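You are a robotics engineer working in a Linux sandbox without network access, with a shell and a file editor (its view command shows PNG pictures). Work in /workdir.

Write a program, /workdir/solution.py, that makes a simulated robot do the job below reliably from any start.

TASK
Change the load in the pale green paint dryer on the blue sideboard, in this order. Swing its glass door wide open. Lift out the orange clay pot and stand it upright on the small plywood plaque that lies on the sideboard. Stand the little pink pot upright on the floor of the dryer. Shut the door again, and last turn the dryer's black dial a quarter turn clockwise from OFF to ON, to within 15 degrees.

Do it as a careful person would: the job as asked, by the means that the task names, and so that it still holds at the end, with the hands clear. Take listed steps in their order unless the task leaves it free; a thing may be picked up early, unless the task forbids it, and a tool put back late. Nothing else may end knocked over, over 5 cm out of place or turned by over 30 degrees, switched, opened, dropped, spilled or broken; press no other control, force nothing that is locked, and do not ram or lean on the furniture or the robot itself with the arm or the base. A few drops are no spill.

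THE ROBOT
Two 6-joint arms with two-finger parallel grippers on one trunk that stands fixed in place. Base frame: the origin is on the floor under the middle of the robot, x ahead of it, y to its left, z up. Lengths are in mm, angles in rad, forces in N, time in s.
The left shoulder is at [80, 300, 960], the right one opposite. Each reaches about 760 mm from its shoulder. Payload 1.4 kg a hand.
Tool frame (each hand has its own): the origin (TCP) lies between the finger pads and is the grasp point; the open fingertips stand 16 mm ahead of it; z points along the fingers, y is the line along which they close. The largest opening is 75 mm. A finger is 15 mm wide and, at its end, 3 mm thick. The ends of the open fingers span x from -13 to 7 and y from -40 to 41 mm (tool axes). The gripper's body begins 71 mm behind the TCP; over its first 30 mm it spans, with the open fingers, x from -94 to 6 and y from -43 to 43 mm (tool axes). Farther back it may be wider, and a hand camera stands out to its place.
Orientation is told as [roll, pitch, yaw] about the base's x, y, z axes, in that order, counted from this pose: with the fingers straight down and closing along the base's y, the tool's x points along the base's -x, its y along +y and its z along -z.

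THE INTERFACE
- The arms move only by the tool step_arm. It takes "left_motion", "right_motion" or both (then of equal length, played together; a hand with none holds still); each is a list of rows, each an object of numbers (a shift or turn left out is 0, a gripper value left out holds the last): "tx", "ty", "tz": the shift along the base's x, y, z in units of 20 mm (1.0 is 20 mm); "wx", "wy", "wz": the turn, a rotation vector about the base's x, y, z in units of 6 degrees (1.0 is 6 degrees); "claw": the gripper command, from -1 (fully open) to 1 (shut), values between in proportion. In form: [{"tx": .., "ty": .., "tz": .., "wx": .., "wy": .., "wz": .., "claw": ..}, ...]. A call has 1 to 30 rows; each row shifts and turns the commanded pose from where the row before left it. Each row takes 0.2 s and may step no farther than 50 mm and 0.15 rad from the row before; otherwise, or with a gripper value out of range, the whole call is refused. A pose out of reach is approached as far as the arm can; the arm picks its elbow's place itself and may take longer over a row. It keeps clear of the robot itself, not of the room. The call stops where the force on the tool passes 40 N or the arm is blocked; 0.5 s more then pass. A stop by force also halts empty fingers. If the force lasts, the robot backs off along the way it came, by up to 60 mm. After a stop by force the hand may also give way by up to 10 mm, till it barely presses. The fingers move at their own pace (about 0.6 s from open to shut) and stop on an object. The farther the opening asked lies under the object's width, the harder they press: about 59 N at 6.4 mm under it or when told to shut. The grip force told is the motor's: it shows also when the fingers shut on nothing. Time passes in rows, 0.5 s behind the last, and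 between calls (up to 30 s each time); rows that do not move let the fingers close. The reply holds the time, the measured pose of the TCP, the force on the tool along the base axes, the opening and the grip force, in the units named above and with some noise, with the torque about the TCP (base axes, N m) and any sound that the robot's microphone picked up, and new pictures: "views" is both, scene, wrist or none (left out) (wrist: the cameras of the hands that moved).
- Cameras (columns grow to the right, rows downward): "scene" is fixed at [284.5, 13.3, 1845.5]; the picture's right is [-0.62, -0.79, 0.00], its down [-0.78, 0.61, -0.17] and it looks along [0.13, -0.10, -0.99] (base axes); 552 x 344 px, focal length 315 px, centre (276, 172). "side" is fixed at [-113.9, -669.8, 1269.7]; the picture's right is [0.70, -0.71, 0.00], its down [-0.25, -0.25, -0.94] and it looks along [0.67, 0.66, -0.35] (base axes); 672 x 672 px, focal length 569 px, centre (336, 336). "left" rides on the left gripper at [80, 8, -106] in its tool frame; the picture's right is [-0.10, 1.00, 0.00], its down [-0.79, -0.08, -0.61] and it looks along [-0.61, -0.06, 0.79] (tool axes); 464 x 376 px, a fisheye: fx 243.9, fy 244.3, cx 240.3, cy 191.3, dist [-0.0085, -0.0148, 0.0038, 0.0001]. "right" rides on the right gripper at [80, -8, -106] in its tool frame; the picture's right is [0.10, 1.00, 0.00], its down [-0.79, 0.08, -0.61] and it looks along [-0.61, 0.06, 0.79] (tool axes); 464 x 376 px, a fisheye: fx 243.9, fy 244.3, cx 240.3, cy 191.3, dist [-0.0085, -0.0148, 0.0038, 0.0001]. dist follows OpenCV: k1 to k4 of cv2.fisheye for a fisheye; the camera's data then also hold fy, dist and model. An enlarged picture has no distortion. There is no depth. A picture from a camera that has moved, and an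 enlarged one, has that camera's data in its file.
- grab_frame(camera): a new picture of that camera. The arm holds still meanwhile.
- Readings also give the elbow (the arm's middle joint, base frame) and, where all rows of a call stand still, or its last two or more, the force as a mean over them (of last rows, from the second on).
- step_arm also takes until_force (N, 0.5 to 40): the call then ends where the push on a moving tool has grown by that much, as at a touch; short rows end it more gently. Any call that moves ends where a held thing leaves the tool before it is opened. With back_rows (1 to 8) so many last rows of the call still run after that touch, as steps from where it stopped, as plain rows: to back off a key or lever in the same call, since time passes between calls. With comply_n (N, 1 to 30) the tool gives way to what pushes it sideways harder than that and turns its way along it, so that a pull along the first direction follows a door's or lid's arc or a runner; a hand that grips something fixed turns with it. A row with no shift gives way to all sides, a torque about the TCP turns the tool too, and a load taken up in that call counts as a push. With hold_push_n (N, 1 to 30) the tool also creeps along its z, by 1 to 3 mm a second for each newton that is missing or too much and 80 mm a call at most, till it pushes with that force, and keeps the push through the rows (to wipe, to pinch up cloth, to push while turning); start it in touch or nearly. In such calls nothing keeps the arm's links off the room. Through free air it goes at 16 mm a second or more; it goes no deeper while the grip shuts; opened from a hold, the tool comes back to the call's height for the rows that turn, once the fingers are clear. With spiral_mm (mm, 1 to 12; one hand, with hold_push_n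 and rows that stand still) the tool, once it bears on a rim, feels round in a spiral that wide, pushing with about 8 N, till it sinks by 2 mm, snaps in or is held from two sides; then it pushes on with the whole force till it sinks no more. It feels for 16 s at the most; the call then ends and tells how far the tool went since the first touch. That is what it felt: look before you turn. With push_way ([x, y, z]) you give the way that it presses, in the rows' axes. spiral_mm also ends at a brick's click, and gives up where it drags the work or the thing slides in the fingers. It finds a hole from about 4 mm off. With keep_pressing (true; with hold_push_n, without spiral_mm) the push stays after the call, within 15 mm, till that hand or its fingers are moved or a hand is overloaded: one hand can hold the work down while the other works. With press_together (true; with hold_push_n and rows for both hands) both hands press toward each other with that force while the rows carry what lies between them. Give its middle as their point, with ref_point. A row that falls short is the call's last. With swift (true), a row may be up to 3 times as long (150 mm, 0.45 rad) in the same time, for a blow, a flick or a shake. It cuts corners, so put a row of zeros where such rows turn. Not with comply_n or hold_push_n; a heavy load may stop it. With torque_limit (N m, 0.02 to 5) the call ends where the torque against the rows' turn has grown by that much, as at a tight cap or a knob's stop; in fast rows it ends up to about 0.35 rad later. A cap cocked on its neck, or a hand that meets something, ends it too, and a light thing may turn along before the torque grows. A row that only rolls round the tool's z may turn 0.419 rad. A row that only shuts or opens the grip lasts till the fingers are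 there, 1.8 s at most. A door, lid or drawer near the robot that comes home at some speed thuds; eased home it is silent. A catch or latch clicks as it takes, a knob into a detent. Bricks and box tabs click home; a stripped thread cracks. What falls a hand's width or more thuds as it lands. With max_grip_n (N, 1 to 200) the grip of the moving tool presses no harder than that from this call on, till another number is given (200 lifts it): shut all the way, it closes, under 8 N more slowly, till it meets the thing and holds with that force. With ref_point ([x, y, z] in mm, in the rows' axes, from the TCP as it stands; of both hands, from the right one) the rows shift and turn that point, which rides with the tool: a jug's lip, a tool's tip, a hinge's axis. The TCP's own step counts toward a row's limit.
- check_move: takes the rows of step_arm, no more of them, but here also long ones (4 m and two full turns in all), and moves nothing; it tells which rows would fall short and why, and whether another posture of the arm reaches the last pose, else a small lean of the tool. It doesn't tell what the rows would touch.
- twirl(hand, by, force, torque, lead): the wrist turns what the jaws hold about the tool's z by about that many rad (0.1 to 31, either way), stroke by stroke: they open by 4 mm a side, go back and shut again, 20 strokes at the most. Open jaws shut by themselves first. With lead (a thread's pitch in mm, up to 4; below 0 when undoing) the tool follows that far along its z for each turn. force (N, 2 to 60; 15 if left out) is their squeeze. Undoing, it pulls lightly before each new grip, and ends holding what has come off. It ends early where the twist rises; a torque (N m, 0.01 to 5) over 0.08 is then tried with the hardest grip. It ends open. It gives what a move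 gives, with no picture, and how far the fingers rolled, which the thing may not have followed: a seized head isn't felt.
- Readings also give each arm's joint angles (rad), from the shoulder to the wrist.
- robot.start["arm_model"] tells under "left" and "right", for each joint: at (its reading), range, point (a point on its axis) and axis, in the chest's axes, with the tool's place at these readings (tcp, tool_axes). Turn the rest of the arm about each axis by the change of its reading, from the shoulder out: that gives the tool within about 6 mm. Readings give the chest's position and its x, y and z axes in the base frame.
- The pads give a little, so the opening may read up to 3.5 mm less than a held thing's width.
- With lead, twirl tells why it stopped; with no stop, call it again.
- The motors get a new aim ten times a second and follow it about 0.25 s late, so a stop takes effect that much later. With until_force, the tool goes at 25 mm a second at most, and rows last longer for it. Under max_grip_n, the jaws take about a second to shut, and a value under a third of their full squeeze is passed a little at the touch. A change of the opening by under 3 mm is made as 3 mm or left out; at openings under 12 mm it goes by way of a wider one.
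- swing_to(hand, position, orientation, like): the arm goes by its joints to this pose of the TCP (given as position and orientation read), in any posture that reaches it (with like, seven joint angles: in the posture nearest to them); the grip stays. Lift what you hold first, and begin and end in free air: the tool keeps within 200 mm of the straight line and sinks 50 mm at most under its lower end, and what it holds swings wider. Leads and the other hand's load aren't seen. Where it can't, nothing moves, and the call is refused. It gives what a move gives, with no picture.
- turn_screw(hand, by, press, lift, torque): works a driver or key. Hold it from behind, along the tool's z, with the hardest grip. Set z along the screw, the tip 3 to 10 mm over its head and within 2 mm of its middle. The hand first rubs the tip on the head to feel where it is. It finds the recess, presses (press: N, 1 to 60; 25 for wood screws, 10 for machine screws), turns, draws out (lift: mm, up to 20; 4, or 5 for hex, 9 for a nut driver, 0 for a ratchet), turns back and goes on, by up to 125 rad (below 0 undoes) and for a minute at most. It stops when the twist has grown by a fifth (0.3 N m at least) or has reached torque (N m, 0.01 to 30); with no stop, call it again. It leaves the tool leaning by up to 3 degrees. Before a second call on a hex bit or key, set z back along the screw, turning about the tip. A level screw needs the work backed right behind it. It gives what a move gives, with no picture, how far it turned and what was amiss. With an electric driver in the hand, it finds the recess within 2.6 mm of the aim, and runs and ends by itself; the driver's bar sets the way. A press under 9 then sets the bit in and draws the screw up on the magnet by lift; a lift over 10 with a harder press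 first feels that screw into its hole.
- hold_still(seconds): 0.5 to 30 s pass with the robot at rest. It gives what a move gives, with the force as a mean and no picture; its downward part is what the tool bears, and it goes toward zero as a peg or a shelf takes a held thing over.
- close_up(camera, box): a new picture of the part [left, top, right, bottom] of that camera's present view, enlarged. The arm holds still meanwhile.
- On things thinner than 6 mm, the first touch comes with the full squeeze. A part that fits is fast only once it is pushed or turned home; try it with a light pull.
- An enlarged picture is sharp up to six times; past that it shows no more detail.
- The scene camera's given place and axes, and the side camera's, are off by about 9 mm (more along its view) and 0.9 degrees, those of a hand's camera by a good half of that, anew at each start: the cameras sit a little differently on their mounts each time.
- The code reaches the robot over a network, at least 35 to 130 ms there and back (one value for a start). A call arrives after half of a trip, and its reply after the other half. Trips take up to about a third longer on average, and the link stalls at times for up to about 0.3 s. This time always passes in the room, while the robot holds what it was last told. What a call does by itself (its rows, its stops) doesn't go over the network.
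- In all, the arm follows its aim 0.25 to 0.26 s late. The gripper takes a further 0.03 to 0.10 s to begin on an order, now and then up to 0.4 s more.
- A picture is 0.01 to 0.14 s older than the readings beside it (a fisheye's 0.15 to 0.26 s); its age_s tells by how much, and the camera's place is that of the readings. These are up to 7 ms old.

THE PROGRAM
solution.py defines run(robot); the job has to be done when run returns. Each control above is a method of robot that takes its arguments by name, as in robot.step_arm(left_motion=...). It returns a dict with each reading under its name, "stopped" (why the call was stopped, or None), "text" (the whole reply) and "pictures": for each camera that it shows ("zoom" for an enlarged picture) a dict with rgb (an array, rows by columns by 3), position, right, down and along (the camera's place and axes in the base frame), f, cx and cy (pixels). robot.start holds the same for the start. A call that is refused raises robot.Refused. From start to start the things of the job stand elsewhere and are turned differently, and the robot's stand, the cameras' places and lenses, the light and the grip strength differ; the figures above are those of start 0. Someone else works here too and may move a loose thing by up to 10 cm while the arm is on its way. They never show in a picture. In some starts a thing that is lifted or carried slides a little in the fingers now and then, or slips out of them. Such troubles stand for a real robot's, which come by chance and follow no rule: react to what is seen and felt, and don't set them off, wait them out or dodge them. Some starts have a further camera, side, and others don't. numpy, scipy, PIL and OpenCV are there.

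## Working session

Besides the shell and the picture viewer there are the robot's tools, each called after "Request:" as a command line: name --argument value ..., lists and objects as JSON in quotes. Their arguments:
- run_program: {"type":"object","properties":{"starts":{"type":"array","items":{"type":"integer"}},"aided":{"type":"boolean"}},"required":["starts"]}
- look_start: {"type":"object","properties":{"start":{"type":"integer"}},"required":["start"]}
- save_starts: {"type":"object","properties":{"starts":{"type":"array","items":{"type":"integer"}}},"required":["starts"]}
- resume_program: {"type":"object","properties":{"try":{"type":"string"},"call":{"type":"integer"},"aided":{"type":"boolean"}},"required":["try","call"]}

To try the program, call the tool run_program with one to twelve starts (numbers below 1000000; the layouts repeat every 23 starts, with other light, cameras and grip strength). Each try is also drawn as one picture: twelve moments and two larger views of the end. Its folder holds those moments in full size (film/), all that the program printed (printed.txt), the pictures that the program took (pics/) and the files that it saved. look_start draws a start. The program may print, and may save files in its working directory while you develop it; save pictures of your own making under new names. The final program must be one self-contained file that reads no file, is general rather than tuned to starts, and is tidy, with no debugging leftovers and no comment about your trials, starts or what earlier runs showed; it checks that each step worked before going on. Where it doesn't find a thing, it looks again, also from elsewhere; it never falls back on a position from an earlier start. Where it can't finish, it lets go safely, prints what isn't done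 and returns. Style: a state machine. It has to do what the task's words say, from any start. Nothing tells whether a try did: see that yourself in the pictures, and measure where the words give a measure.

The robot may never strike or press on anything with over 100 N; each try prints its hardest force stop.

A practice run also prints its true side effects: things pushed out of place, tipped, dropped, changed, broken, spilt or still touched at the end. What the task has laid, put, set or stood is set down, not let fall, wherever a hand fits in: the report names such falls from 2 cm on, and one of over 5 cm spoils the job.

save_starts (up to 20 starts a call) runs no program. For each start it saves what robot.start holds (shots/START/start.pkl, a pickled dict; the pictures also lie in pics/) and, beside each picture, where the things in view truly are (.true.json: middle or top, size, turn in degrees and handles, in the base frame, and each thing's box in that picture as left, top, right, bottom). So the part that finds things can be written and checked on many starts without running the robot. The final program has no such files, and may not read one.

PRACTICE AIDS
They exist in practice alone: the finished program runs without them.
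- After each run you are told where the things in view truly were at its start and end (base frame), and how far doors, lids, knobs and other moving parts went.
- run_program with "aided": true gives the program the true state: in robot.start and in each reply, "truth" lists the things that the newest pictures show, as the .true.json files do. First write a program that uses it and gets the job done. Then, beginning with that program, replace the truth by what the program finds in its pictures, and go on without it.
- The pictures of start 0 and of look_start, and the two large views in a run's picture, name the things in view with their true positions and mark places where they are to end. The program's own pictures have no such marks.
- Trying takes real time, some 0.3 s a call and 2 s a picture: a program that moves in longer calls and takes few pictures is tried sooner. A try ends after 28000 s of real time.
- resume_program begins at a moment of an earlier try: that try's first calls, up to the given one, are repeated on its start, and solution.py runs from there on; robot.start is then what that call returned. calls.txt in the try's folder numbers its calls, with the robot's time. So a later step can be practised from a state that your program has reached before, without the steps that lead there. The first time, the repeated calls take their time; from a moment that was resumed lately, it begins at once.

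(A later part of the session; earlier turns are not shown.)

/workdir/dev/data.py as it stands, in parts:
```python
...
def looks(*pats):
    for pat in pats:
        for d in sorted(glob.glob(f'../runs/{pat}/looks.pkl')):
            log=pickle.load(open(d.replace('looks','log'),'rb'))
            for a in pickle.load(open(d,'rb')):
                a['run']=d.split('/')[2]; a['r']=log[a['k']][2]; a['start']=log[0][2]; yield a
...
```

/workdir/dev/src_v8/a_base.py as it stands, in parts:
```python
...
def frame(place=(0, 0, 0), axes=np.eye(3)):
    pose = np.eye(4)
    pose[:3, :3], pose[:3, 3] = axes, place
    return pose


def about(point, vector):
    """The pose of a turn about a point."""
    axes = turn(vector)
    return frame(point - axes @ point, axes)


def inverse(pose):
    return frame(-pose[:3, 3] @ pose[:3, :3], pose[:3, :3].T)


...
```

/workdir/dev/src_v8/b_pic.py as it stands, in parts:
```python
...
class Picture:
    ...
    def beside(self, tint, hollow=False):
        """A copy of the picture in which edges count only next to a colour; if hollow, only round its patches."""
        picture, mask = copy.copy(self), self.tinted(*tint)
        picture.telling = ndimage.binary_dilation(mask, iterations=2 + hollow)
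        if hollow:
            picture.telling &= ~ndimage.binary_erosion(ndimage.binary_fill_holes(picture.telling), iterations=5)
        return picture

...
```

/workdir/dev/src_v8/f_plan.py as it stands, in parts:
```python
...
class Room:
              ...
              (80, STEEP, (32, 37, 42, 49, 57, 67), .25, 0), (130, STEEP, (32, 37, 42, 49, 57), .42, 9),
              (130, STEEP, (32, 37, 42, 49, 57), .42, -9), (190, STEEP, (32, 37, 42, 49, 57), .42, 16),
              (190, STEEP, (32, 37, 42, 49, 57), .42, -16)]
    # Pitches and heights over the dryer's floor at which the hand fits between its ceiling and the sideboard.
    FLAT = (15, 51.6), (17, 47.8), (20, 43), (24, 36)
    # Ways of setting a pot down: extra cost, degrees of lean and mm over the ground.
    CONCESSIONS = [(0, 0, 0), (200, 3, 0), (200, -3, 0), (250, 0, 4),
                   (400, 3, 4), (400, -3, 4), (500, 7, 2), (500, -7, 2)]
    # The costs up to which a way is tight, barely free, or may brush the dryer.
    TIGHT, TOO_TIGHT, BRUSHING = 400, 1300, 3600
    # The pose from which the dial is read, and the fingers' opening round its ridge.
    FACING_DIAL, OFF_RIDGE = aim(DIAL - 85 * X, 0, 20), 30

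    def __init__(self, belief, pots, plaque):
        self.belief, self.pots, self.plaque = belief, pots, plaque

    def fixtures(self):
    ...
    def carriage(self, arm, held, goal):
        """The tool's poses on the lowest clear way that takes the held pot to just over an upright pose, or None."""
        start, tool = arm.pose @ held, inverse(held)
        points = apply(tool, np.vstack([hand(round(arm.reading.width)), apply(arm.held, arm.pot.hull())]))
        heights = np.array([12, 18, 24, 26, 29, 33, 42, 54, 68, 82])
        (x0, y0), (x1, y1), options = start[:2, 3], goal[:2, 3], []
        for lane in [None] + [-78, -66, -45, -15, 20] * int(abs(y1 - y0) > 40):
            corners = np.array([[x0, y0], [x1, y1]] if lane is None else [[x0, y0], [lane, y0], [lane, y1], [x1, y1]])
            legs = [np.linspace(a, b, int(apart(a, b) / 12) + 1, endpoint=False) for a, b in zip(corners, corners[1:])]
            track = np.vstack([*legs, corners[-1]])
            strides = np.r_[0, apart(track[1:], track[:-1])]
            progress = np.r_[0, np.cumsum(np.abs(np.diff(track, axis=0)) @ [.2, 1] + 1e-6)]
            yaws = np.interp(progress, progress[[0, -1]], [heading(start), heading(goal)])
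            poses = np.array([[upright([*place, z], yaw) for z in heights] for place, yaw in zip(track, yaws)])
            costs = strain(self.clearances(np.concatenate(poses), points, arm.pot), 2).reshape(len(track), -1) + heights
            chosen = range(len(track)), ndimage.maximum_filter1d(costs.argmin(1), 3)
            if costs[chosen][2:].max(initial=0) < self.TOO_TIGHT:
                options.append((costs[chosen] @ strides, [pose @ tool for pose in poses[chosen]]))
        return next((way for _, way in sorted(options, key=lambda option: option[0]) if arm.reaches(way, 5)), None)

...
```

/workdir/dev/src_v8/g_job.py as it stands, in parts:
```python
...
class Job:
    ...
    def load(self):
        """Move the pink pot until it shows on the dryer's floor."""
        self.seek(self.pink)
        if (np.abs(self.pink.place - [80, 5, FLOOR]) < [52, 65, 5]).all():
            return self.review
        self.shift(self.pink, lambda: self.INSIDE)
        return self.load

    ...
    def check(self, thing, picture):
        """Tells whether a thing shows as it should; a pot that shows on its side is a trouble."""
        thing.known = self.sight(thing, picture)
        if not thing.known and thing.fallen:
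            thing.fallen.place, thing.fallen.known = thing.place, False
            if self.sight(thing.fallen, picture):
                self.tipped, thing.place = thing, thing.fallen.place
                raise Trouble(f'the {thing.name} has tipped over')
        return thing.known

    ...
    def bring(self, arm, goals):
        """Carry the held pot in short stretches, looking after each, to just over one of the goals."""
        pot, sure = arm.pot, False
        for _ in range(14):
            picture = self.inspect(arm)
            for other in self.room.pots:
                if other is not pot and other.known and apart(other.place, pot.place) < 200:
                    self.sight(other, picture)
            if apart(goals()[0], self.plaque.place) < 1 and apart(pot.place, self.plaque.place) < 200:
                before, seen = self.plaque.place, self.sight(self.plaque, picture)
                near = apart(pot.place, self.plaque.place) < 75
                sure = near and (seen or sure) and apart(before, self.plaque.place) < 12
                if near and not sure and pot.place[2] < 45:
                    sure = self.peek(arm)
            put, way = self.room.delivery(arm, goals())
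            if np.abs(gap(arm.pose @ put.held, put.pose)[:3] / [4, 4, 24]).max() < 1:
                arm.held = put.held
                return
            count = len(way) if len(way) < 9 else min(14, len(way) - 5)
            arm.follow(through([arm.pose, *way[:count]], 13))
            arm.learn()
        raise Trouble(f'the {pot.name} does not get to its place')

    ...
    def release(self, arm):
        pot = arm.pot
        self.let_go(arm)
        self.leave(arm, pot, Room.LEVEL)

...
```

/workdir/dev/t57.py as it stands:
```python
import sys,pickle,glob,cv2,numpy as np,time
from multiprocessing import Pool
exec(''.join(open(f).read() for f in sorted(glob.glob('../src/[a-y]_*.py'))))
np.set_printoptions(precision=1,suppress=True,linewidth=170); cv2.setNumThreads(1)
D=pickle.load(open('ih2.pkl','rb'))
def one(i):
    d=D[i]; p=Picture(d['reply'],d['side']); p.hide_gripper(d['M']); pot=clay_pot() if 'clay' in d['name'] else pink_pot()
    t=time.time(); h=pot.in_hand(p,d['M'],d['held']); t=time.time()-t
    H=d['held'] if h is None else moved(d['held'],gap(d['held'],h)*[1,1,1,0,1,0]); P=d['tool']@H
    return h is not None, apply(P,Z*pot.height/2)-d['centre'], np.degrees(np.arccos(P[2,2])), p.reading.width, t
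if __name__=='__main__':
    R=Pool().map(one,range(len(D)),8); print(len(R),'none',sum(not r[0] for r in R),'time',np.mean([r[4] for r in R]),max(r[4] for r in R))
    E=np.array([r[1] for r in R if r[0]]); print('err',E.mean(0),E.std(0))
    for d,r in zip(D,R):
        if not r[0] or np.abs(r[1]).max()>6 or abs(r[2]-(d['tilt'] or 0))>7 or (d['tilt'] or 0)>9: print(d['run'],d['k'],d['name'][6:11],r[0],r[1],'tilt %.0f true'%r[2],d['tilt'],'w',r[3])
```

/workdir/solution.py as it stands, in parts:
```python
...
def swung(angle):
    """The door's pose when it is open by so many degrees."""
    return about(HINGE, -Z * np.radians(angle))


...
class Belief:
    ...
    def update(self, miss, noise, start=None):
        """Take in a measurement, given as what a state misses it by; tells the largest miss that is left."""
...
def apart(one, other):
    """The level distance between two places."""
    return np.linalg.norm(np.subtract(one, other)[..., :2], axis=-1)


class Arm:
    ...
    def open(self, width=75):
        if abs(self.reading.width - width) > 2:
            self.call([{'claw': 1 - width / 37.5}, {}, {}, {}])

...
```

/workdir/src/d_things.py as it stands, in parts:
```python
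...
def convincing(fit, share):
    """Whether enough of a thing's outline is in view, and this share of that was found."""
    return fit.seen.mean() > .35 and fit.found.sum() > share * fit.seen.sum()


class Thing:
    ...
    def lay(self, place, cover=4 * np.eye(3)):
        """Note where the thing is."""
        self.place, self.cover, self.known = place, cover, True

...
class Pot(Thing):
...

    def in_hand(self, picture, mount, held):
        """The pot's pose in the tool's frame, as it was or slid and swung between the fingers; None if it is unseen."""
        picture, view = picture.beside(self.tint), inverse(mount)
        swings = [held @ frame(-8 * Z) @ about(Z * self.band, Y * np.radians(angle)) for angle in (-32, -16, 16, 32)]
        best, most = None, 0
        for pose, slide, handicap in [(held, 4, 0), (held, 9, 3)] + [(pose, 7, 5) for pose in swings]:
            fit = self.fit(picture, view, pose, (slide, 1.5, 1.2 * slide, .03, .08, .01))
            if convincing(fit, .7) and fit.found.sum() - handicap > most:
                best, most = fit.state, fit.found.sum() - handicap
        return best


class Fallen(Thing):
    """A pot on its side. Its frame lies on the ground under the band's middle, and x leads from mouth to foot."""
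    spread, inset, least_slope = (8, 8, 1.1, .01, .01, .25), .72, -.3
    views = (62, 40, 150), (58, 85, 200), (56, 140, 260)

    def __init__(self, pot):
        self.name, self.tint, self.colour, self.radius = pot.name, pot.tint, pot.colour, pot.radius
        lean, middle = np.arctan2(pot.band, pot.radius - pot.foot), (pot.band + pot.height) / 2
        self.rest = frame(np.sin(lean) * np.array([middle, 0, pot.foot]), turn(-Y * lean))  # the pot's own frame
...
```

```bash
cd /workdir; python - <<'EOF'
s=open('src/d_things.py').read()
s=s.replace("[(pose, 7, 5) for pose in swings]","[(pose, 7, 10) for pose in swings]")
open('src/d_things.py','w').write(s)
s=open('src/f_plan.py').read()
old="""            chosen = range(len(track)), ndimage"""
new="""            costs += 60 * np.outer(apart(track, self.plaque.place[:2]) < 85, heights < self.OVER_PLAQUE)
            chosen = range(len(track)), ndimage"""
assert old in s; s=s.replace(old,new)
old="""    # The costs up to which a way is tight"""
new="""    # The height at which a pot clears the plaque even if it sinks in the fingers.
    OVER_PLAQUE = 26
    # The costs up to which a way is tight"""
assert old in s; s=s.replace(old,new)
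open('src/f_plan.py','w').write(s)
s=open('src/g_job.py').read()
old="        if not thing.known and thing.fallen:\n"
assert old in s; s=s.replace(old,"        if not thing.known and thing.fallen and thing.place is not None:\n")
open('src/g_job.py','w').write(s)
EOF
cd dev; OMP_NUM_THREADS=1 python t57.py > o1.txt; head -2 o1.txt; grep True o1.txt | grep -v 020_start9; cd ..
python - <<'EOF'
import pickle,base64,numpy as np
log=pickle.load(open('runs/036_start159/log.pkl','rb')); looks=pickle.load(open('runs/036_start159/looks.pkl','rb'))
L=[l for l in looks if l['k']==57][0]; s=log[0][2]
d=dict(model=s['arm_model'],truth=s['truth'],state=L['state'].tolist(),cover=L['cover'].tolist(),held=L['held'].tolist())
open('dev/swung.py','w').write("\nimport pickle, base64\nD = pickle.loads(base64.b64decode(%r))\n"%base64.b64encode(pickle.dumps(d))+'''
_run = run
def run(robot):
    robot.start.update(arm_model=D['model'], truth=D['truth']); _run(robot)
def harness(j, rec):
    b = j.belief; b.state, b.cover = np.array(D['state']), np.array(D['cover']); a = j.right
    j.oriented, j.done, j.active, j.left.parked = True, 1, a, True
    j.pink.lay(np.array([-77., -168, 0])); j.plaque.lay(np.array([-38., -500, 6])); j.plaque.yaw = -39
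    a.pot, a.held, a.origin, a.span = j.clay, np.array(D['held']), np.array([-60., -19, 0]), a.reading.width
    def go():
        j.bring(a, lambda: [j.plaque.place]); j.release(a); return j.unload
    j.survey = go
''')
EOF
dev/mk.sh; cat dev/swung.py >> solution.py
```

```text
767 none 42 time 0.2066511364928125 0.29430317878723145
err [0.5 0.  0.3] [2.2 1.3 0.8]
019_start4 82 clay  True [ 6.9 -2.2 -0.6] tilt 18 true 2 w 63.2
020_start3 48 clay  True [8.1 0.4 1. ] tilt 0 true 1 w 63.1
020_start3 52 clay  True [-2.   2.3 -5.6] tilt 13 true 1 w 63.1
022_start35 46 clay  True [ 5.   1.6 -1.3] tilt 19 true 0 w 63.2
023_start38 46 clay  True [-4.2 -2.2  2.8] tilt 12 true 1 w 62.8
023_start40 46 clay  True [-10.7   3.2   2.5] tilt 36 true 1 w 62.7
023_start40 66 d min True [3.8 4.4 0.2] tilt 7 true 15 w 44.7
023_start40 67 d min True [2.8 4.  0.7] tilt 10 true 15 w 44.7
023_start43 61 d min True [ 6.5 -0.4 -0.8] tilt 1 true 4 w 44.5
027_start3 47 clay  True [-6.1  3.6 -0.2] tilt 3 true 1 w 63.8
027_start4 42 clay  True [6.  1.4 1.9] tilt 2 true 1 w 63.7
```

Request:
resume_program --try "035_start159" --call 65 --aided true

```text
start 159: the program ran to its end; ended at 328 s after 75 calls; force stops 0; side effects: none; picture: runs/038_start159/film.png
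truly, at the start (base frame, mm): dryer door middle [632.0, 54.0, 906.0], turned to 0.0 degrees (shut 0.0, open 110.0); spare clay pot middle [690.0, 50.0, 848.0], turned 90.0 degrees; spare plaque middle [605.0, -452.0, 803.0], turned -39.0 degrees; painted mini pot middle [562.0, -118.0, 820.0], turned -20.0 degrees; paint dryer top [710.0, 55.0, 820.0], turned 90.0 degrees; dryer dial middle [631.0, -80.0, 880.0], turned to 0.0 degrees (shut 0.0, open 90.0)
truly, at the end (base frame, mm): dryer door middle [632.0, 54.0, 906.0], turned to 0.0 degrees (shut 0.0, open 110.0); spare clay pot middle [598.0, -447.0, 834.0], turned 29.0 degrees; spare plaque middle [605.0, -452.0, 803.0], turned -39.0 degrees; painted mini pot middle [681.0, 54.0, 840.0], turned 13.0 degrees; paint dryer top [710.0, 55.0, 820.0], turned 90.0 degrees; dryer dial middle [631.0, -80.0, 880.0], turned to 90.0 degrees (shut 0.0, open 90.0)
truly, parts that move: dryer door turns from 0 (shut) to 110 (open) degrees: 0 at the start, 0 to 104.6 on the way, 0 at the end; dryer dial turns from 0 (shut) to 90 (open) degrees: 0 at the start, 0 to 90 on the way, 90 at the end; lamp start key slides from 0 (shut) to 3 (open) mm: -0 at the start, -0 to -0 on the way, -0 at the end; lamp tray slides from 0 (shut) to 115 (open) mm: 0 at the start, 0 to 0 on the way, 0 at the end; dryer fan turns from 0 (shut) to 360 (open) degrees: 0 at the start, 0 to 35176.9 on the way, 35176.9 at the end; left sideboard door turns from 0 (shut) to 108 (open) degrees: 0 at the start, 0 to 0 on the way, 0 at the end; top sideboard drawer slides from 0 (shut) to 348 (open) mm: 0 at the start, 0 to 0 on the way, 0 at the end; kitchen scale tare button slides from 0 (shut) to 2 (open) mm: -0 at the start, -0 to -0 on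 the way, -0 at the end
[11 166s] take left pink pot [ -78.  -168.1   -0.6] 176/y-35/p30/h24/r0/a4/s0
[23 204s] SLID pink pot [-4.   0.1 -0.6  0.  -3.4  0. ] err [ 4.4 -0.1  3.9]
[35 227s] SLID pink pot [-2.1 -0.1  1.4  0.  -2.9  0. ] err [ 5.5 -0.4  4. ]
The job is done.
calls 76 time 328.1
```

```bash
cd /workdir; python - <<'EOF'
s=open('src/d_things.py').read()
old=s[s.index("    def in_hand(self"):s.index("class Fallen")]
new='''    def in_hand(self, picture, mount, held):
        """The pot's pose in the tool's frame, or None; it counts as slid or swung only where that fits much better."""
        picture, scored = picture.beside(self.tint), []
        swings = [held @ frame(-8 * Z) @ about(Z * self.band, Y * np.radians(angle)) for angle in (-32, -16, 16, 32)]
        for pose, slide, handicap in [(held, 4, 0), (held, 9, 3)] + [(pose, 7, 10) for pose in swings]:
            fit = self.fit(picture, inverse(mount), pose, (slide, 1.5, 1.2 * slide, .03, .08, .01))
            scored.append((fit.found.sum() - handicap, fit))
        fit = max(scored, key=lambda option: option[0])[1]
        return fit.state if convincing(fit, .7) else None


'''
open('src/d_things.py','w').write(s.replace(old,new))
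EOF
cd dev; OMP_NUM_THREADS=1 python t57.py > o1.txt; head -2 o1.txt; grep True o1.txt | grep -v 020_start9; python t55.py | cut -c1-60; grep "held\|let_go\|sight plaque\|peek" ../runs/038_start159/notes.txt | head -12 | cut -c1-150; awk 'length>120{print FILENAME": "FNR}' ../src/[a-y]_*.py
```

```text
767 none 48 time 0.20349217518056698 0.33224916458129883
err [0.5 0.  0.3] [2.2 1.3 0.8]
020_start3 48 clay  True [8.1 0.4 1. ] tilt 0 true 1 w 63.1
023_start40 66 d min True [3.8 4.4 0.2] tilt 7 true 15 w 44.7
023_start40 67 d min True [2.8 4.  0.7] tilt 10 true 15 w 44.7
023_start43 61 d min True [ 6.5 -0.4 -0.8] tilt 1 true 4 w 44.5
027_start3 47 clay  True [-6.1  3.6 -0.2] tilt 3 true 1 w 63.8
027_start4 42 clay  True [6.  1.4 1.9] tilt 2 true 1 w 63.7
81 True [-1.   1.9 -2.1 -0.  -1.8  0. ]
84 True [-10.8   1.6  24.6  -0.  -27.2   0. ]
86 True [ -9.9   1.3  23.1  -0.  -24.9   0. ]
89 False [ -9.9   1.3  23.1  -0.  -24.9   0. ]
91 True [ -9.4   1.1  22.6  -0.  -24.4   0. ]
93 True [ -9.8   1.1  22.8  -0.  -23.7   0. ]
96 True [ -9.4   1.2  22.3  -0.  -23.8   0. ]
98 True [ -9.9   1.1  22.9  -0.  -24.5   0. ]
100 True [ -9.8   1.2  22.9  -0.  -24.4   0. ]
103 True [-10.5   1.3  23.9  -0.  -25.8   0. ]
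105 True [-10.    1.6  23.6  -0.  -25.6   0. ]
126 True [ 0.8  0.8 -0.9 -0.  -1.2  0. ]
128 True [ -4.7   1.5  13.9  -0.  -12.7   0. ]
[1 141s]    held [11.7 -0.1 42.4] at [ -51.8 -143.7   50.5] lean [-24.8  -6.7] true [ -65. -147.   32.] 25
[3 149s]    held [12.6  0.  40.9] at [ -46.1 -299.1   23.6] lean [-1.9 -0.4] true [ -49. -299.   22.] 2
[5 154s]    held [11.8  0.6 41.4] at [ -37.9 -441.4   35. ] lean [-0.9 -0.1] true [ -41. -440.   35.] 2
[5 154s]    sight plaque  [ -36.7 -500.6    6.8] true [ -37.3 -500.1    6. ] err [ 0.6 -0.5  0.8]
[7 158s]    held [12.3  0.3 40.7] at [ -38.5 -499.4   29.2] lean [-0.4  0.1] true [ -41. -497.   29.] 1
[7 158s]    sight plaque  [ -36.7 -501.     6.8] true [ -37.3 -500.1    6. ] err [ 0.6 -0.9  0.8]
[7 158s] let_go [ -38.5 -499.4   29.2] [-6.4  2.3 -2. ]
[11 166s]    sight plaque  [ -36.5 -500.8    6.8] true [ -37.3 -500.1    6. ] err [ 0.9 -0.6  0.8]
[21 198s]    held [20.  -0.8 14.8] at [ -77.5 -168.5    1.8] lean [ 0.6 -0.5] true [ -79. -168.    1.] 1
[23 204s]    held [16.  -0.8 14.2] at [-65.6 -31.1  16.9] lean [-3.2  0.7] true [-70. -31.  13.] 8
[25 207s]    held [15.4 -0.6 14.3] at [-14.3 -11.7  29.7] lean [-2.2 -0.2] true [-18. -12.  28.] 5
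[27 211s]    held [15.  -0.1 14.1] at [37.6  7.4 30.3] lean [-4.6  0.1] true [34.  7. 28.] 5
```

```bash
cd /workdir; sed -i 's|/ \[4, 4, 24\]).max() < 1|/ [4, 4, 30]).max() < 1|; ' src/g_job.py; sed -i 's|apart(track, self.plaque.place\[:2\]) < 85|apart(track, self.plaque.place[:2]) < 85|' src/f_plan.py; grep -n "4, 4, 30" src/g_job.py; dev/mk.sh final; cp -r src dev/src_v9; cp solution.py dev/final_v4.py; diff dev/final_v3.py solution.py; python -m pyflakes solution.py 2>&1 | head
```

```text
380:            if np.abs(gap(arm.pose @ put.held, put.pose)[:3] / [4, 4, 30]).max() < 1:
774,777c774,780
<         """The pot's pose in the tool's frame, found near the one it had; None where it doesn't show there."""
<         picture = picture.beside(self.tint)
<         near, far = (self.fit(picture, inverse(mount), held, (x, 1.5, z, .03, .08, .01)) for x, z in ((4, 5), (9, 11)))
<         fit = far if far.found.sum() > near.found.sum() + 3 else near
---
>         """The pot's pose in the tool's frame, or None; it counts as slid or swung only where that fits much better."""
>         picture, scored = picture.beside(self.tint), []
>         swings = [held @ frame(-8 * Z) @ about(Z * self.band, Y * np.radians(angle)) for angle in (-32, -16, 16, 32)]
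>         for pose, slide, handicap in [(held, 4, 0), (held, 9, 3)] + [(pose, 7, 10) for pose in swings]:
>             fit = self.fit(picture, inverse(mount), pose, (slide, 1.5, 1.2 * slide, .03, .08, .01))
>             scored.append((fit.found.sum() - handicap, fit))
>         fit = max(scored, key=lambda option: option[0])[1]
1050a1054,1055
>     # The height at which a pot clears the plaque even if it sinks in the fingers.
>     OVER_PLAQUE = 26
1185a1191
>             costs += 60 * np.outer(apart(track, self.plaque.place[:2]) < 85, heights < self.OVER_PLAQUE)
1422c1428
<         if not thing.known and thing.fallen:
---
>         if not thing.known and thing.fallen and thing.place is not None:
1603c1609
<             if np.abs(gap(arm.pose @ put.held, put.pose)[:3] / [4, 4, 24]).max() < 1:
---
>             if np.abs(gap(arm.pose @ put.held, put.pose)[:3] / [4, 4, 30]).max() < 1:
python3.13: No module named pyflakes
```

Request:
run_program --starts '[160,161,162,163,164,165,166,167,168,169,170,171]'

```text
start 160: the program ran to its end; ended at 302 s after 132 calls; force stops 0; side effects: none; picture: runs/039_start160/film.png
truly, at the start (base frame, mm): dryer door middle [632.0, 4.0, 906.0], turned to 0.0 degrees (shut 0.0, open 110.0); spare clay pot middle [690.0, 0.0, 848.0], turned 90.0 degrees; spare plaque middle [579.0, -425.0, 803.0], turned 43.0 degrees; painted mini pot middle [684.0, -268.0, 820.0], turned 77.0 degrees; paint dryer top [710.0, 5.0, 820.0], turned 90.0 degrees; dryer dial middle [631.0, -130.0, 880.0], turned to 0.0 degrees (shut 0.0, open 90.0)
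truly, at the end (base frame, mm): dryer door middle [632.0, 4.0, 906.0], turned to 0.0 degrees (shut 0.0, open 110.0); spare clay pot middle [576.0, -426.0, 834.0], turned 71.0 degrees; spare plaque middle [579.0, -425.0, 803.0], turned 43.0 degrees; painted mini pot middle [680.0, 3.0, 840.0], turned 128.0 degrees; paint dryer top [710.0, 5.0, 820.0], turned 90.0 degrees; dryer dial middle [631.0, -130.0, 880.0], turned to 90.0 degrees (shut 0.0, open 90.0)
truly, parts that move: dryer door turns from 0 (shut) to 110 (open) degrees: 0 at the start, 0 to 104.4 on the way, 0 at the end; dryer dial turns from 0 (shut) to 90 (open) degrees: 0 at the start, 0 to 90 on the way, 90 at the end; lamp start key slides from 0 (shut) to 3 (open) mm: -0 at the start, -0 to -0 on the way, -0 at the end; lamp tray slides from 0 (shut) to 115 (open) mm: 0 at the start, 0 to 0 on the way, 0 at the end; dryer fan turns from 0 (shut) to 360 (open) degrees: 0 at the start, 0 to 35027 on the way, 35027 at the end; left sideboard door turns from 0 (shut) to 108 (open) degrees: 0 at the start, 0 to 0 on the way, 0 at the end; top sideboard drawer slides from 0 (shut) to 348 (open) mm: 0 at the start, 0 to 0 on the way, 0 at the end; kitchen scale tare button slides from 0 (shut) to 2 (open) mm: -0 at the start, -0 to -0 on the way, -0 at the end
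The job is done.

start 161: the program ran to its end; ended at 256 s after 109 calls; force stops 0; side effects: none; picture: runs/039_start161/film.png
truly, at the start (base frame, mm): dryer door middle [632.0, 4.0, 906.0], turned to 0.0 degrees (shut 0.0, open 110.0); spare clay pot middle [690.0, 0.0, 848.0], turned 90.0 degrees; spare plaque middle [584.0, -412.0, 803.0], turned -54.0 degrees; painted mini pot middle [608.0, -244.0, 820.0], turned 17.0 degrees; paint dryer top [710.0, 5.0, 820.0], turned 90.0 degrees; dryer dial middle [631.0, -130.0, 880.0], turned to 0.0 degrees (shut 0.0, open 90.0)
truly, at the end (base frame, mm): dryer door middle [632.0, 4.0, 906.0], turned to 0.0 degrees (shut 0.0, open 110.0); spare clay pot middle [579.0, -409.0, 834.0], turned 76.0 degrees; spare plaque middle [584.0, -412.0, 803.0], turned -54.0 degrees; painted mini pot middle [680.0, 6.0, 840.0], turned 13.0 degrees; paint dryer top [710.0, 5.0, 820.0], turned 90.0 degrees; dryer dial middle [631.0, -130.0, 880.0], turned to 90.0 degrees (shut 0.0, open 90.0)
truly, parts that move: dryer door turns from 0 (shut) to 110 (open) degrees: 0 at the start, 0 to 104.9 on the way, 0 at the end; dryer dial turns from 0 (shut) to 90 (open) degrees: 0 at the start, 0 to 90 on the way, 90 at the end; lamp start key slides from 0 (shut) to 3 (open) mm: -0 at the start, -0 to -0 on the way, -0 at the end; lamp tray slides from 0 (shut) to 115 (open) mm: 0 at the start, 0 to 0 on the way, 0 at the end; dryer fan turns from 0 (shut) to 360 (open) degrees: 0 at the start, 0 to 36466.6 on the way, 36466.6 at the end; left sideboard door turns from 0 (shut) to 108 (open) degrees: 0 at the start, 0 to 0 on the way, 0 at the end; top sideboard drawer slides from 0 (shut) to 348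 (open) mm: 0 at the start, 0 to 0 on the way, 0 at the end; kitchen scale tare button slides from 0 (shut) to 2 (open) mm: -0 at the start, -0 to -0 on the way, -0 at the end
The job is done.

start 162: the program ran to its end; ended at 295 s after 122 calls; force stops 0; side effects: none; picture: runs/039_start162/film.png
truly, at the start (base frame, mm): dryer door middle [582.0, 104.0, 906.0], turned to 0.0 degrees (shut 0.0, open 110.0); spare clay pot middle [640.0, 100.0, 848.0], turned 90.0 degrees; spare plaque middle [549.0, -364.0, 803.0], turned 61.0 degrees; painted mini pot middle [583.0, -175.0, 820.0], turned -158.0 degrees; dryer dial middle [581.0, -30.0, 880.0], turned to 0.0 degrees (shut 0.0, open 90.0)
truly, at the end (base frame, mm): dryer door middle [582.0, 104.0, 906.0], turned to 0.0 degrees (shut 0.0, open 110.0); spare clay pot middle [546.0, -366.0, 834.0], turned 33.0 degrees; spare plaque middle [549.0, -364.0, 803.0], turned 61.0 degrees; painted mini pot middle [628.0, 89.0, 840.0], turned -157.0 degrees; paint dryer top [660.0, 105.0, 820.0], turned 90.0 degrees; dryer dial middle [581.0, -30.0, 880.0], turned to 90.0 degrees (shut 0.0, open 90.0); lamp start key middle [680.0, -380.0, 902.0], slid to -0.0 (shut 0.0, open 3.0); lamp tray middle [677.0, -330.0, 821.0], slid to 0.0 (shut 0.0, open 115.0)
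truly, parts that move: dryer door turns from 0 (shut) to 110 (open) degrees: 0 at the start, 0 to 105.2 on the way, 0 at the end; dryer dial turns from 0 (shut) to 90 (open) degrees: 0 at the start, 0 to 90 on the way, 90 at the end; lamp start key slides from 0 (shut) to 3 (open) mm: -0 at the start, -0 to -0 on the way, -0 at the end; lamp tray slides from 0 (shut) to 115 (open) mm: 0 at the start, 0 to 0 on the way, 0 at the end; dryer fan turns from 0 (shut) to 360 (open) degrees: 0 at the start, 0 to 35686.8 on the way, 35686.8 at the end; left sideboard door turns from 0 (shut) to 108 (open) degrees: 0 at the start, 0 to 0 on the way, 0 at the end; top sideboard drawer slides from 0 (shut) to 348 (open) mm: 0 at the start, 0 to 0 on the way, 0 at the end; kitchen scale tare button slides from 0 (shut) to 2 (open) mm: -0 at the start, -0 to -0 on the way, -0 at the end
The job is done.

start 163: the program ran to its end; ended at 339 s after 145 calls; force stops 0; side effects: none; picture: runs/039_start163/film.png
truly, at the start (base frame, mm): dryer door middle [632.0, 104.0, 906.0], turned to 0.0 degrees (shut 0.0, open 110.0); spare clay pot middle [690.0, 100.0, 848.0], turned 90.0 degrees; spare plaque middle [592.0, -402.0, 803.0], turned 117.0 degrees; painted mini pot middle [715.0, -142.0, 820.0], turned -127.0 degrees; paint dryer top [710.0, 105.0, 820.0], turned 90.0 degrees; dryer dial middle [631.0, -30.0, 880.0], turned to 0.0 degrees (shut 0.0, open 90.0)
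truly, at the end (base frame, mm): dryer door middle [632.0, 104.0, 906.0], turned to 0.0 degrees (shut 0.0, open 110.0); spare clay pot middle [592.0, -404.0, 834.0], turned 21.0 degrees; spare plaque middle [592.0, -402.0, 803.0], turned 117.0 degrees; painted mini pot middle [680.0, 103.0, 840.0], turned -79.0 degrees; paint dryer top [710.0, 105.0, 820.0], turned 90.0 degrees; dryer dial middle [631.0, -30.0, 880.0], turned to 90.0 degrees (shut 0.0, open 90.0)
truly, parts that move: dryer door turns from 0 (shut) to 110 (open) degrees: 0 at the start, 0 to 105 on the way, 0 at the end; dryer dial turns from 0 (shut) to 90 (open) degrees: 0 at the start, 0 to 90 on the way, 90 at the end; lamp start key slides from 0 (shut) to 3 (open) mm: -0 at the start, -0 to -0 on the way, -0 at the end; lamp tray slides from 0 (shut) to 115 (open) mm: 0 at the start, 0 to 0 on the way, 0 at the end; dryer fan turns from 0 (shut) to 360 (open) degrees: 0 at the start, 0 to 34997 on the way, 34997 at the end; left sideboard door turns from 0 (shut) to 108 (open) degrees: 0 at the start, 0 to 0 on the way, 0 at the end; top sideboard drawer slides from 0 (shut) to 348 (open) mm: 0 at the start, 0 to 0 on the way, 0 at the end; dial turns from 0 (shut) to 355 (open) degrees: 0 at the start, 0 to 0 on the way, 0 at the end
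The job is done.

start 164: the program ran to its end; ended at 267 s after 112 calls; force stops 0; side effects: none; picture: runs/039_start164/film.png
truly, at the start (base frame, mm): dryer door middle [632.0, 4.0, 906.0], turned to 0.0 degrees (shut 0.0, open 110.0); spare clay pot middle [690.0, 0.0, 848.0], turned 90.0 degrees; spare plaque middle [584.0, -488.0, 803.0], turned 13.0 degrees; painted mini pot middle [628.0, -282.0, 820.0], turned 143.0 degrees; dryer dial middle [631.0, -130.0, 880.0], turned to 0.0 degrees (shut 0.0, open 90.0)
truly, at the end (base frame, mm): dryer door middle [632.0, 4.0, 906.0], turned to 0.0 degrees (shut 0.0, open 110.0); spare clay pot middle [578.0, -488.0, 834.0], turned 69.0 degrees; spare plaque middle [584.0, -488.0, 803.0], turned 13.0 degrees; painted mini pot middle [684.0, 6.0, 840.0], turned 146.0 degrees; paint dryer top [710.0, 5.0, 820.0], turned 90.0 degrees; dryer dial middle [631.0, -130.0, 880.0], turned to 90.0 degrees (shut 0.0, open 90.0)
truly, parts that move: dryer door turns from 0 (shut) to 110 (open) degrees: 0 at the start, 0 to 105.6 on the way, 0 at the end; dryer dial turns from 0 (shut) to 90 (open) degrees: 0 at the start, 0 to 90 on the way, 90 at the end; lamp start key slides from 0 (shut) to 3 (open) mm: -0 at the start, -0 to -0 on the way, -0 at the end; lamp tray slides from 0 (shut) to 115 (open) mm: 0 at the start, 0 to 0 on the way, 0 at the end; dryer fan turns from 0 (shut) to 360 (open) degrees: 0 at the start, 0 to 35296.9 on the way, 35296.9 at the end; left sideboard door turns from 0 (shut) to 108 (open) degrees: 0 at the start, 0 to 0 on the way, 0 at the end; top sideboard drawer slides from 0 (shut) to 348 (open) mm: 0 at the start, 0 to 0 on the way, 0 at the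 end; kitchen scale tare button slides from 0 (shut) to 2 (open) mm: -0 at the start, -0 to -0 on the way, -0 at the end
The job is done.

start 165: the program ran to its end; ended at 267 s after 115 calls; force stops 0; side effects: none; picture: runs/039_start165/film.png
truly, at the start (base frame, mm): dryer door middle [632.0, 4.0, 906.0], turned to 0.0 degrees (shut 0.0, open 110.0); spare clay pot middle [690.0, 0.0, 848.0], turned 90.0 degrees; spare plaque middle [617.0, -436.0, 803.0], turned 60.0 degrees; painted mini pot middle [617.0, -229.0, 820.0], turned 70.0 degrees; dryer dial middle [631.0, -130.0, 880.0], turned to 0.0 degrees (shut 0.0, open 90.0)
truly, at the end (base frame, mm): dryer door middle [632.0, 3.0, 906.0], turned to 0.0 degrees (shut 0.0, open 110.0); spare clay pot middle [617.0, -437.0, 834.0], turned 75.0 degrees; spare plaque middle [617.0, -436.0, 803.0], turned 60.0 degrees; painted mini pot middle [675.0, -12.0, 840.0], turned 58.0 degrees; paint dryer top [710.0, 5.0, 820.0], turned 90.0 degrees; dryer dial middle [631.0, -130.0, 880.0], turned to 90.0 degrees (shut 0.0, open 90.0)
truly, parts that move: dryer door turns from 0 (shut) to 110 (open) degrees: 0 at the start, 0 to 104.6 on the way, 0 at the end; dryer dial turns from 0 (shut) to 90 (open) degrees: 0 at the start, 0 to 90 on the way, 90 at the end; lamp start key slides from 0 (shut) to 3 (open) mm: -0 at the start, -0 to -0 on the way, -0 at the end; lamp tray slides from 0 (shut) to 115 (open) mm: 0 at the start, 0 to 0 on the way, 0 at the end; dryer fan turns from 0 (shut) to 360 (open) degrees: 0 at the start, 0 to 34997 on the way, 34997 at the end; left sideboard door turns from 0 (shut) to 108 (open) degrees: 0 at the start, 0 to 0 on the way, 0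 at the end; top sideboard drawer slides from 0 (shut) to 348 (open) mm: 0 at the start, 0 to 0 on the way, 0 at the end; kitchen scale tare button slides from 0 (shut) to 2 (open) mm: -0 at the start, -0 to -0 on the way, -0 at the end
The job is done.

start 166: the program ran to its end; ended at 327 s after 132 calls; force stops 0; side effects: none; picture: runs/039_start166/film.png
truly, at the start (base frame, mm): dryer door middle [632.0, 54.0, 906.0], turned to 0.0 degrees (shut 0.0, open 110.0); spare clay pot middle [690.0, 50.0, 848.0], turned 90.0 degrees; spare plaque middle [608.0, -329.0, 803.0], turned 101.0 degrees; painted mini pot middle [731.0, -181.0, 820.0], turned -154.0 degrees; paint dryer top [710.0, 55.0, 820.0], turned 90.0 degrees; dryer dial middle [631.0, -80.0, 880.0], turned to 0.0 degrees (shut 0.0, open 90.0)
truly, at the end (base frame, mm): dryer door middle [632.0, 54.0, 906.0], turned to 0.0 degrees (shut 0.0, open 110.0); spare clay pot middle [604.0, -330.0, 834.0], turned 34.0 degrees; spare plaque middle [608.0, -329.0, 803.0], turned 101.0 degrees; painted mini pot middle [680.0, 55.0, 840.0], turned -127.0 degrees; paint dryer top [710.0, 55.0, 820.0], turned 90.0 degrees; dryer dial middle [631.0, -80.0, 880.0], turned to 90.0 degrees (shut 0.0, open 90.0)
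truly, parts that move: dryer door turns from 0 (shut) to 110 (open) degrees: 0 at the start, 0 to 105.4 on the way, 0 at the end; dryer dial turns from 0 (shut) to 90 (open) degrees: 0 at the start, 0 to 90 on the way, 90 at the end; lamp start key slides from 0 (shut) to 3 (open) mm: -0 at the start, -0 to -0 on the way, -0 at the end; lamp tray slides from 0 (shut) to 115 (open) mm: 0 at the start, 0 to 0 on the way, 0 at the end; dryer fan turns from 0 (shut) to 360 (open) degrees: 0 at the start, 0 to 35836.7 on the way, 35836.7 at the end; left sideboard door turns from 0 (shut) to 108 (open) degrees: 0 at the start, 0 to 0 on the way, 0 at the end; top sideboard drawer slides from 0 (shut) to 348 (open) mm: 0 at the start, 0 to 0 on the way, 0 at the end; kitchen scale tare button slides from 0 (shut) to 2 (open) mm: -0 at the start, -0 to -0 on the way, -0 at the end
The job is done.

start 167: the program ran to its end; ended at 338 s after 146 calls; force stops 0; side effects: none; picture: runs/039_start167/film.png
truly, at the start (base frame, mm): dryer door middle [632.0, 54.0, 906.0], turned to 0.0 degrees (shut 0.0, open 110.0); spare clay pot middle [690.0, 50.0, 848.0], turned 90.0 degrees; spare plaque middle [617.0, -381.0, 803.0], turned -38.0 degrees; painted mini pot middle [675.0, -198.0, 820.0], turned 9.0 degrees; paint dryer top [710.0, 55.0, 820.0], turned 90.0 degrees; dryer dial middle [631.0, -80.0, 880.0], turned to 0.0 degrees (shut 0.0, open 90.0)
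truly, at the end (base frame, mm): dryer door middle [632.0, 53.0, 906.0], turned to 0.0 degrees (shut 0.0, open 110.0); spare clay pot middle [614.0, -377.0, 834.0], turned 34.0 degrees; spare plaque middle [617.0, -381.0, 803.0], turned -38.0 degrees; painted mini pot middle [680.0, 57.0, 840.0], turned 58.0 degrees; paint dryer top [710.0, 55.0, 820.0], turned 90.0 degrees; dryer dial middle [631.0, -80.0, 880.0], turned to 90.0 degrees (shut 0.0, open 90.0)
truly, parts that move: dryer door turns from 0 (shut) to 110 (open) degrees: 0 at the start, 0 to 105.5 on the way, 0 at the end; dryer dial turns from 0 (shut) to 90 (open) degrees: 0 at the start, 0 to 90 on the way, 90 at the end; lamp start key slides from 0 (shut) to 3 (open) mm: -0 at the start, -0 to -0 on the way, -0 at the end; lamp tray slides from 0 (shut) to 115 (open) mm: 0 at the start, 0 to 0 on the way, 0 at the end; dryer fan turns from 0 (shut) to 360 (open) degrees: 0 at the start, 0 to 34727.1 on the way, 34727.1 at the end; left sideboard door turns from 0 (shut) to 108 (open) degrees: 0 at the start, 0 to 0 on the way, 0 at the end; top sideboard drawer slides from 0 (shut) to 348 (open) mm: 0 at the start, 0 to 0 on the way, 0 at the end; dial turns from 0 (shut) to 355 (open) degrees: 0 at the start, 0 to 0 on the way, 0 at the end
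The job is done.

start 168: the program ran to its end; ended at 255 s after 107 calls; force stops 0; side effects: none; picture: runs/039_start168/film.png
truly, at the start (base frame, mm): dryer door middle [632.0, 54.0, 906.0], turned to 0.0 degrees (shut 0.0, open 110.0); spare clay pot middle [690.0, 50.0, 848.0], turned 90.0 degrees; spare plaque middle [574.0, -340.0, 803.0], turned 102.0 degrees; painted mini pot middle [572.0, -230.0, 820.0], turned 29.0 degrees; paint dryer top [710.0, 55.0, 820.0], turned 90.0 degrees; dryer dial middle [631.0, -80.0, 880.0], turned to 0.0 degrees (shut 0.0, open 90.0)
truly, at the end (base frame, mm): dryer door middle [633.0, 54.0, 906.0], turned to 0.0 degrees (shut 0.0, open 110.0); spare clay pot middle [577.0, -343.0, 834.0], turned 75.0 degrees; spare plaque middle [574.0, -340.0, 803.0], turned 102.0 degrees; painted mini pot middle [679.0, 39.0, 840.0], turned 35.0 degrees; paint dryer top [710.0, 55.0, 820.0], turned 90.0 degrees; dryer dial middle [632.0, -80.0, 880.0], turned to 90.0 degrees (shut 0.0, open 90.0)
truly, parts that move: dryer door turns from 0 (shut) to 110 (open) degrees: 0 at the start, 0 to 105.9 on the way, 0 at the end; dryer dial turns from 0 (shut) to 90 (open) degrees: 0 at the start, 0 to 90 on the way, 90 at the end; lamp start key slides from 0 (shut) to 3 (open) mm: -0 at the start, -0 to -0 on the way, -0 at the end; lamp tray slides from 0 (shut) to 115 (open) mm: 0 at the start, 0 to 0 on the way, 0 at the end; dryer fan turns from 0 (shut) to 360 (open) degrees: 0 at the start, 0 to 35176.9 on the way, 35176.9 at the end; left sideboard door turns from 0 (shut) to 108 (open) degrees: 0 at the start, 0 to 0 on the way, 0 at the end; top sideboard drawer slides from 0 (shut)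 to 348 (open) mm: 0 at the start, 0 to 0 on the way, 0 at the end; kitchen scale tare button slides from 0 (shut) to 2 (open) mm: -0 at the start, -0 to -0 on the way, -0 at the end
The job is done.

start 169: the program ran to its end; ended at 336 s after 145 calls; force stops 0; side effects: none; picture: runs/039_start169/film.png
truly, at the start (base frame, mm): dryer door middle [632.0, 54.0, 906.0], turned to 0.0 degrees (shut 0.0, open 110.0); spare clay pot middle [690.0, 50.0, 848.0], turned 90.0 degrees; spare plaque middle [573.0, -440.0, 803.0], turned 9.0 degrees; painted mini pot middle [677.0, -195.0, 820.0], turned 173.0 degrees; paint dryer top [710.0, 55.0, 820.0], turned 90.0 degrees; dryer dial middle [631.0, -80.0, 880.0], turned to 0.0 degrees (shut 0.0, open 90.0)
truly, at the end (base frame, mm): dryer door middle [632.0, 54.0, 906.0], turned to 0.0 degrees (shut 0.0, open 110.0); spare clay pot middle [567.0, -438.0, 834.0], turned 22.0 degrees; spare plaque middle [573.0, -440.0, 803.0], turned 9.0 degrees; painted mini pot middle [678.0, 56.0, 840.0], turned -138.0 degrees; paint dryer top [710.0, 55.0, 820.0], turned 90.0 degrees; dryer dial middle [631.0, -80.0, 880.0], turned to 90.0 degrees (shut 0.0, open 90.0)
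truly, parts that move: dryer door turns from 0 (shut) to 110 (open) degrees: 0 at the start, 0 to 105.2 on the way, 0 at the end; dryer dial turns from 0 (shut) to 90 (open) degrees: 0 at the start, 0 to 90 on the way, 90 at the end; lamp start key slides from 0 (shut) to 3 (open) mm: -0 at the start, -0 to -0 on the way, -0 at the end; lamp tray slides from 0 (shut) to 115 (open) mm: 0 at the start, 0 to 0 on the way, 0 at the end; dryer fan turns from 0 (shut) to 360 (open) degrees: 0 at the start, 0 to 34757.1 on the way, 34757.1 at the end; left sideboard door turns from 0 (shut) to 108 (open) degrees: 0 at the start, 0 to 0 on the way, 0 at the end; top sideboard drawer slides from 0 (shut) to 348 (open) mm: 0 at the start, 0 to 0 on the way, 0 at the end; kitchen scale tare button slides from 0 (shut) to 2 (open) mm: -0 at the start, -0 to -0 on the way, -0 at the end
The job is done.

start 170: the program ran to its end; ended at 256 s after 108 calls; force stops 0; side effects: none; picture: runs/039_start170/film.png
truly, at the start (base frame, mm): dryer door middle [582.0, 104.0, 906.0], turned to 0.0 degrees (shut 0.0, open 110.0); spare clay pot middle [640.0, 100.0, 848.0], turned 90.0 degrees; spare plaque middle [526.0, -357.0, 803.0], turned -160.0 degrees; painted mini pot middle [523.0, -161.0, 820.0], turned 79.0 degrees; dryer dial middle [581.0, -30.0, 880.0], turned to 0.0 degrees (shut 0.0, open 90.0); lamp tray middle [677.0, -330.0, 821.0], slid to 0.0 (shut 0.0, open 115.0); lamp start key middle [680.0, -380.0, 902.0], slid to -0.0 (shut 0.0, open 3.0); UV resin lamp middle [710.0, -330.0, 850.0], turned -90.0 degrees; top sideboard drawer middle [648.0, -450.0, 628.0], slid to 0.0 (shut 0.0, open 348.0); kitchen scale middle [620.0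, -620.0, 809.0], turned -90.0 degrees; kitchen scale tare button middle [534.0, -675.0, 819.0], slid to -0.0 (shut 0.0, open 2.0); paint dryer middle [675.0, 74.0, 902.0], turned -90.0 degrees
truly, at the end (base frame, mm): dryer door middle [582.0, 103.0, 906.0], turned to 0.0 degrees (shut 0.0, open 110.0); spare clay pot middle [528.0, -356.0, 834.0], turned 70.0 degrees; spare plaque middle [526.0, -357.0, 803.0], turned -159.0 degrees; painted mini pot middle [627.0, 101.0, 840.0], turned 125.0 degrees; paint dryer top [660.0, 105.0, 820.0], turned 90.0 degrees; dryer dial middle [581.0, -30.0, 880.0], turned to 90.0 degrees (shut 0.0, open 90.0); lamp start key middle [680.0, -380.0, 902.0], slid to -0.0 (shut 0.0, open 3.0); lamp tray middle [677.0, -330.0, 821.0], slid to 0.0 (shut 0.0, open 115.0); UV resin lamp middle [710.0, -330.0, 850.0], turned -90.0 degrees
truly, parts that move: dryer door turns from 0 (shut) to 110 (open) degrees: 0 at the start, 0 to 103.5 on the way, 0 at the end; dryer dial turns from 0 (shut) to 90 (open) degrees: 0 at the start, 0 to 90 on the way, 90 at the end; lamp tray slides from 0 (shut) to 115 (open) mm: 0 at the start, 0 to 0 on the way, 0 at the end; lamp start key slides from 0 (shut) to 3 (open) mm: -0 at the start, -0 to -0 on the way, -0 at the end; top sideboard drawer slides from 0 (shut) to 348 (open) mm: 0 at the start, 0 to 0 on the way, 0 at the end; kitchen scale tare button slides from 0 (shut) to 2 (open) mm: -0 at the start, -0 to -0 on the way, -0 at the end; dryer fan turns from 0 (shut) to 360 (open) degrees: 0 at the start, 0 to 35776.8 on the way, 35776.8 at the end; left sideboard door turns from 0 (shut) to 108 (open) degrees: 0 at the start, 0 to 0 on the way, 0 at the end
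The job is done.

start 171: the program ran to its end; ended at 299 s after 124 calls; force stops 0; side effects: none; picture: runs/039_start171/film.png
truly, at the start (base frame, mm): dryer door middle [632.0, 54.0, 906.0], turned to 0.0 degrees (shut 0.0, open 110.0); spare clay pot middle [690.0, 50.0, 848.0], turned 90.0 degrees; spare plaque middle [604.0, -323.0, 803.0], turned 76.0 degrees; painted mini pot middle [573.0, -229.0, 820.0], turned -92.0 degrees; dryer dial middle [631.0, -80.0, 880.0], turned to 0.0 degrees (shut 0.0, open 90.0)
truly, at the end (base frame, mm): dryer door middle [632.0, 54.0, 906.0], turned to 0.0 degrees (shut 0.0, open 110.0); spare clay pot middle [601.0, -327.0, 834.0], turned 38.0 degrees; spare plaque middle [604.0, -323.0, 803.0], turned 76.0 degrees; painted mini pot middle [682.0, 36.0, 840.0], turned -88.0 degrees; paint dryer top [710.0, 55.0, 820.0], turned 90.0 degrees; dryer dial middle [631.0, -80.0, 880.0], turned to 90.0 degrees (shut 0.0, open 90.0)
truly, parts that move: dryer door turns from 0 (shut) to 110 (open) degrees: 0 at the start, 0 to 104.4 on the way, 0 at the end; dryer dial turns from 0 (shut) to 90 (open) degrees: 0 at the start, 0 to 90 on the way, 90 at the end; lamp start key slides from 0 (shut) to 3 (open) mm: -0 at the start, -0 to -0 on the way, -0 at the end; lamp tray slides from 0 (shut) to 115 (open) mm: 0 at the start, 0 to 0 on the way, 0 at the end; dryer fan turns from 0 (shut) to 360 (open) degrees: 0 at the start, 0 to 35596.8 on the way, 35596.8 at the end; left sideboard door turns from 0 (shut) to 108 (open) degrees: 0 at the start, 0 to 0 on the way, 0 at the end; top sideboard drawer slides from 0 (shut) to 348 (open) mm: 0 at the start, 0 to 0 on the way, 0 at the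 end; kitchen scale tare button slides from 0 (shut) to 2 (open) mm: -0 at the start, -0 to -0 on the way, -0 at the end
The job is done.
```

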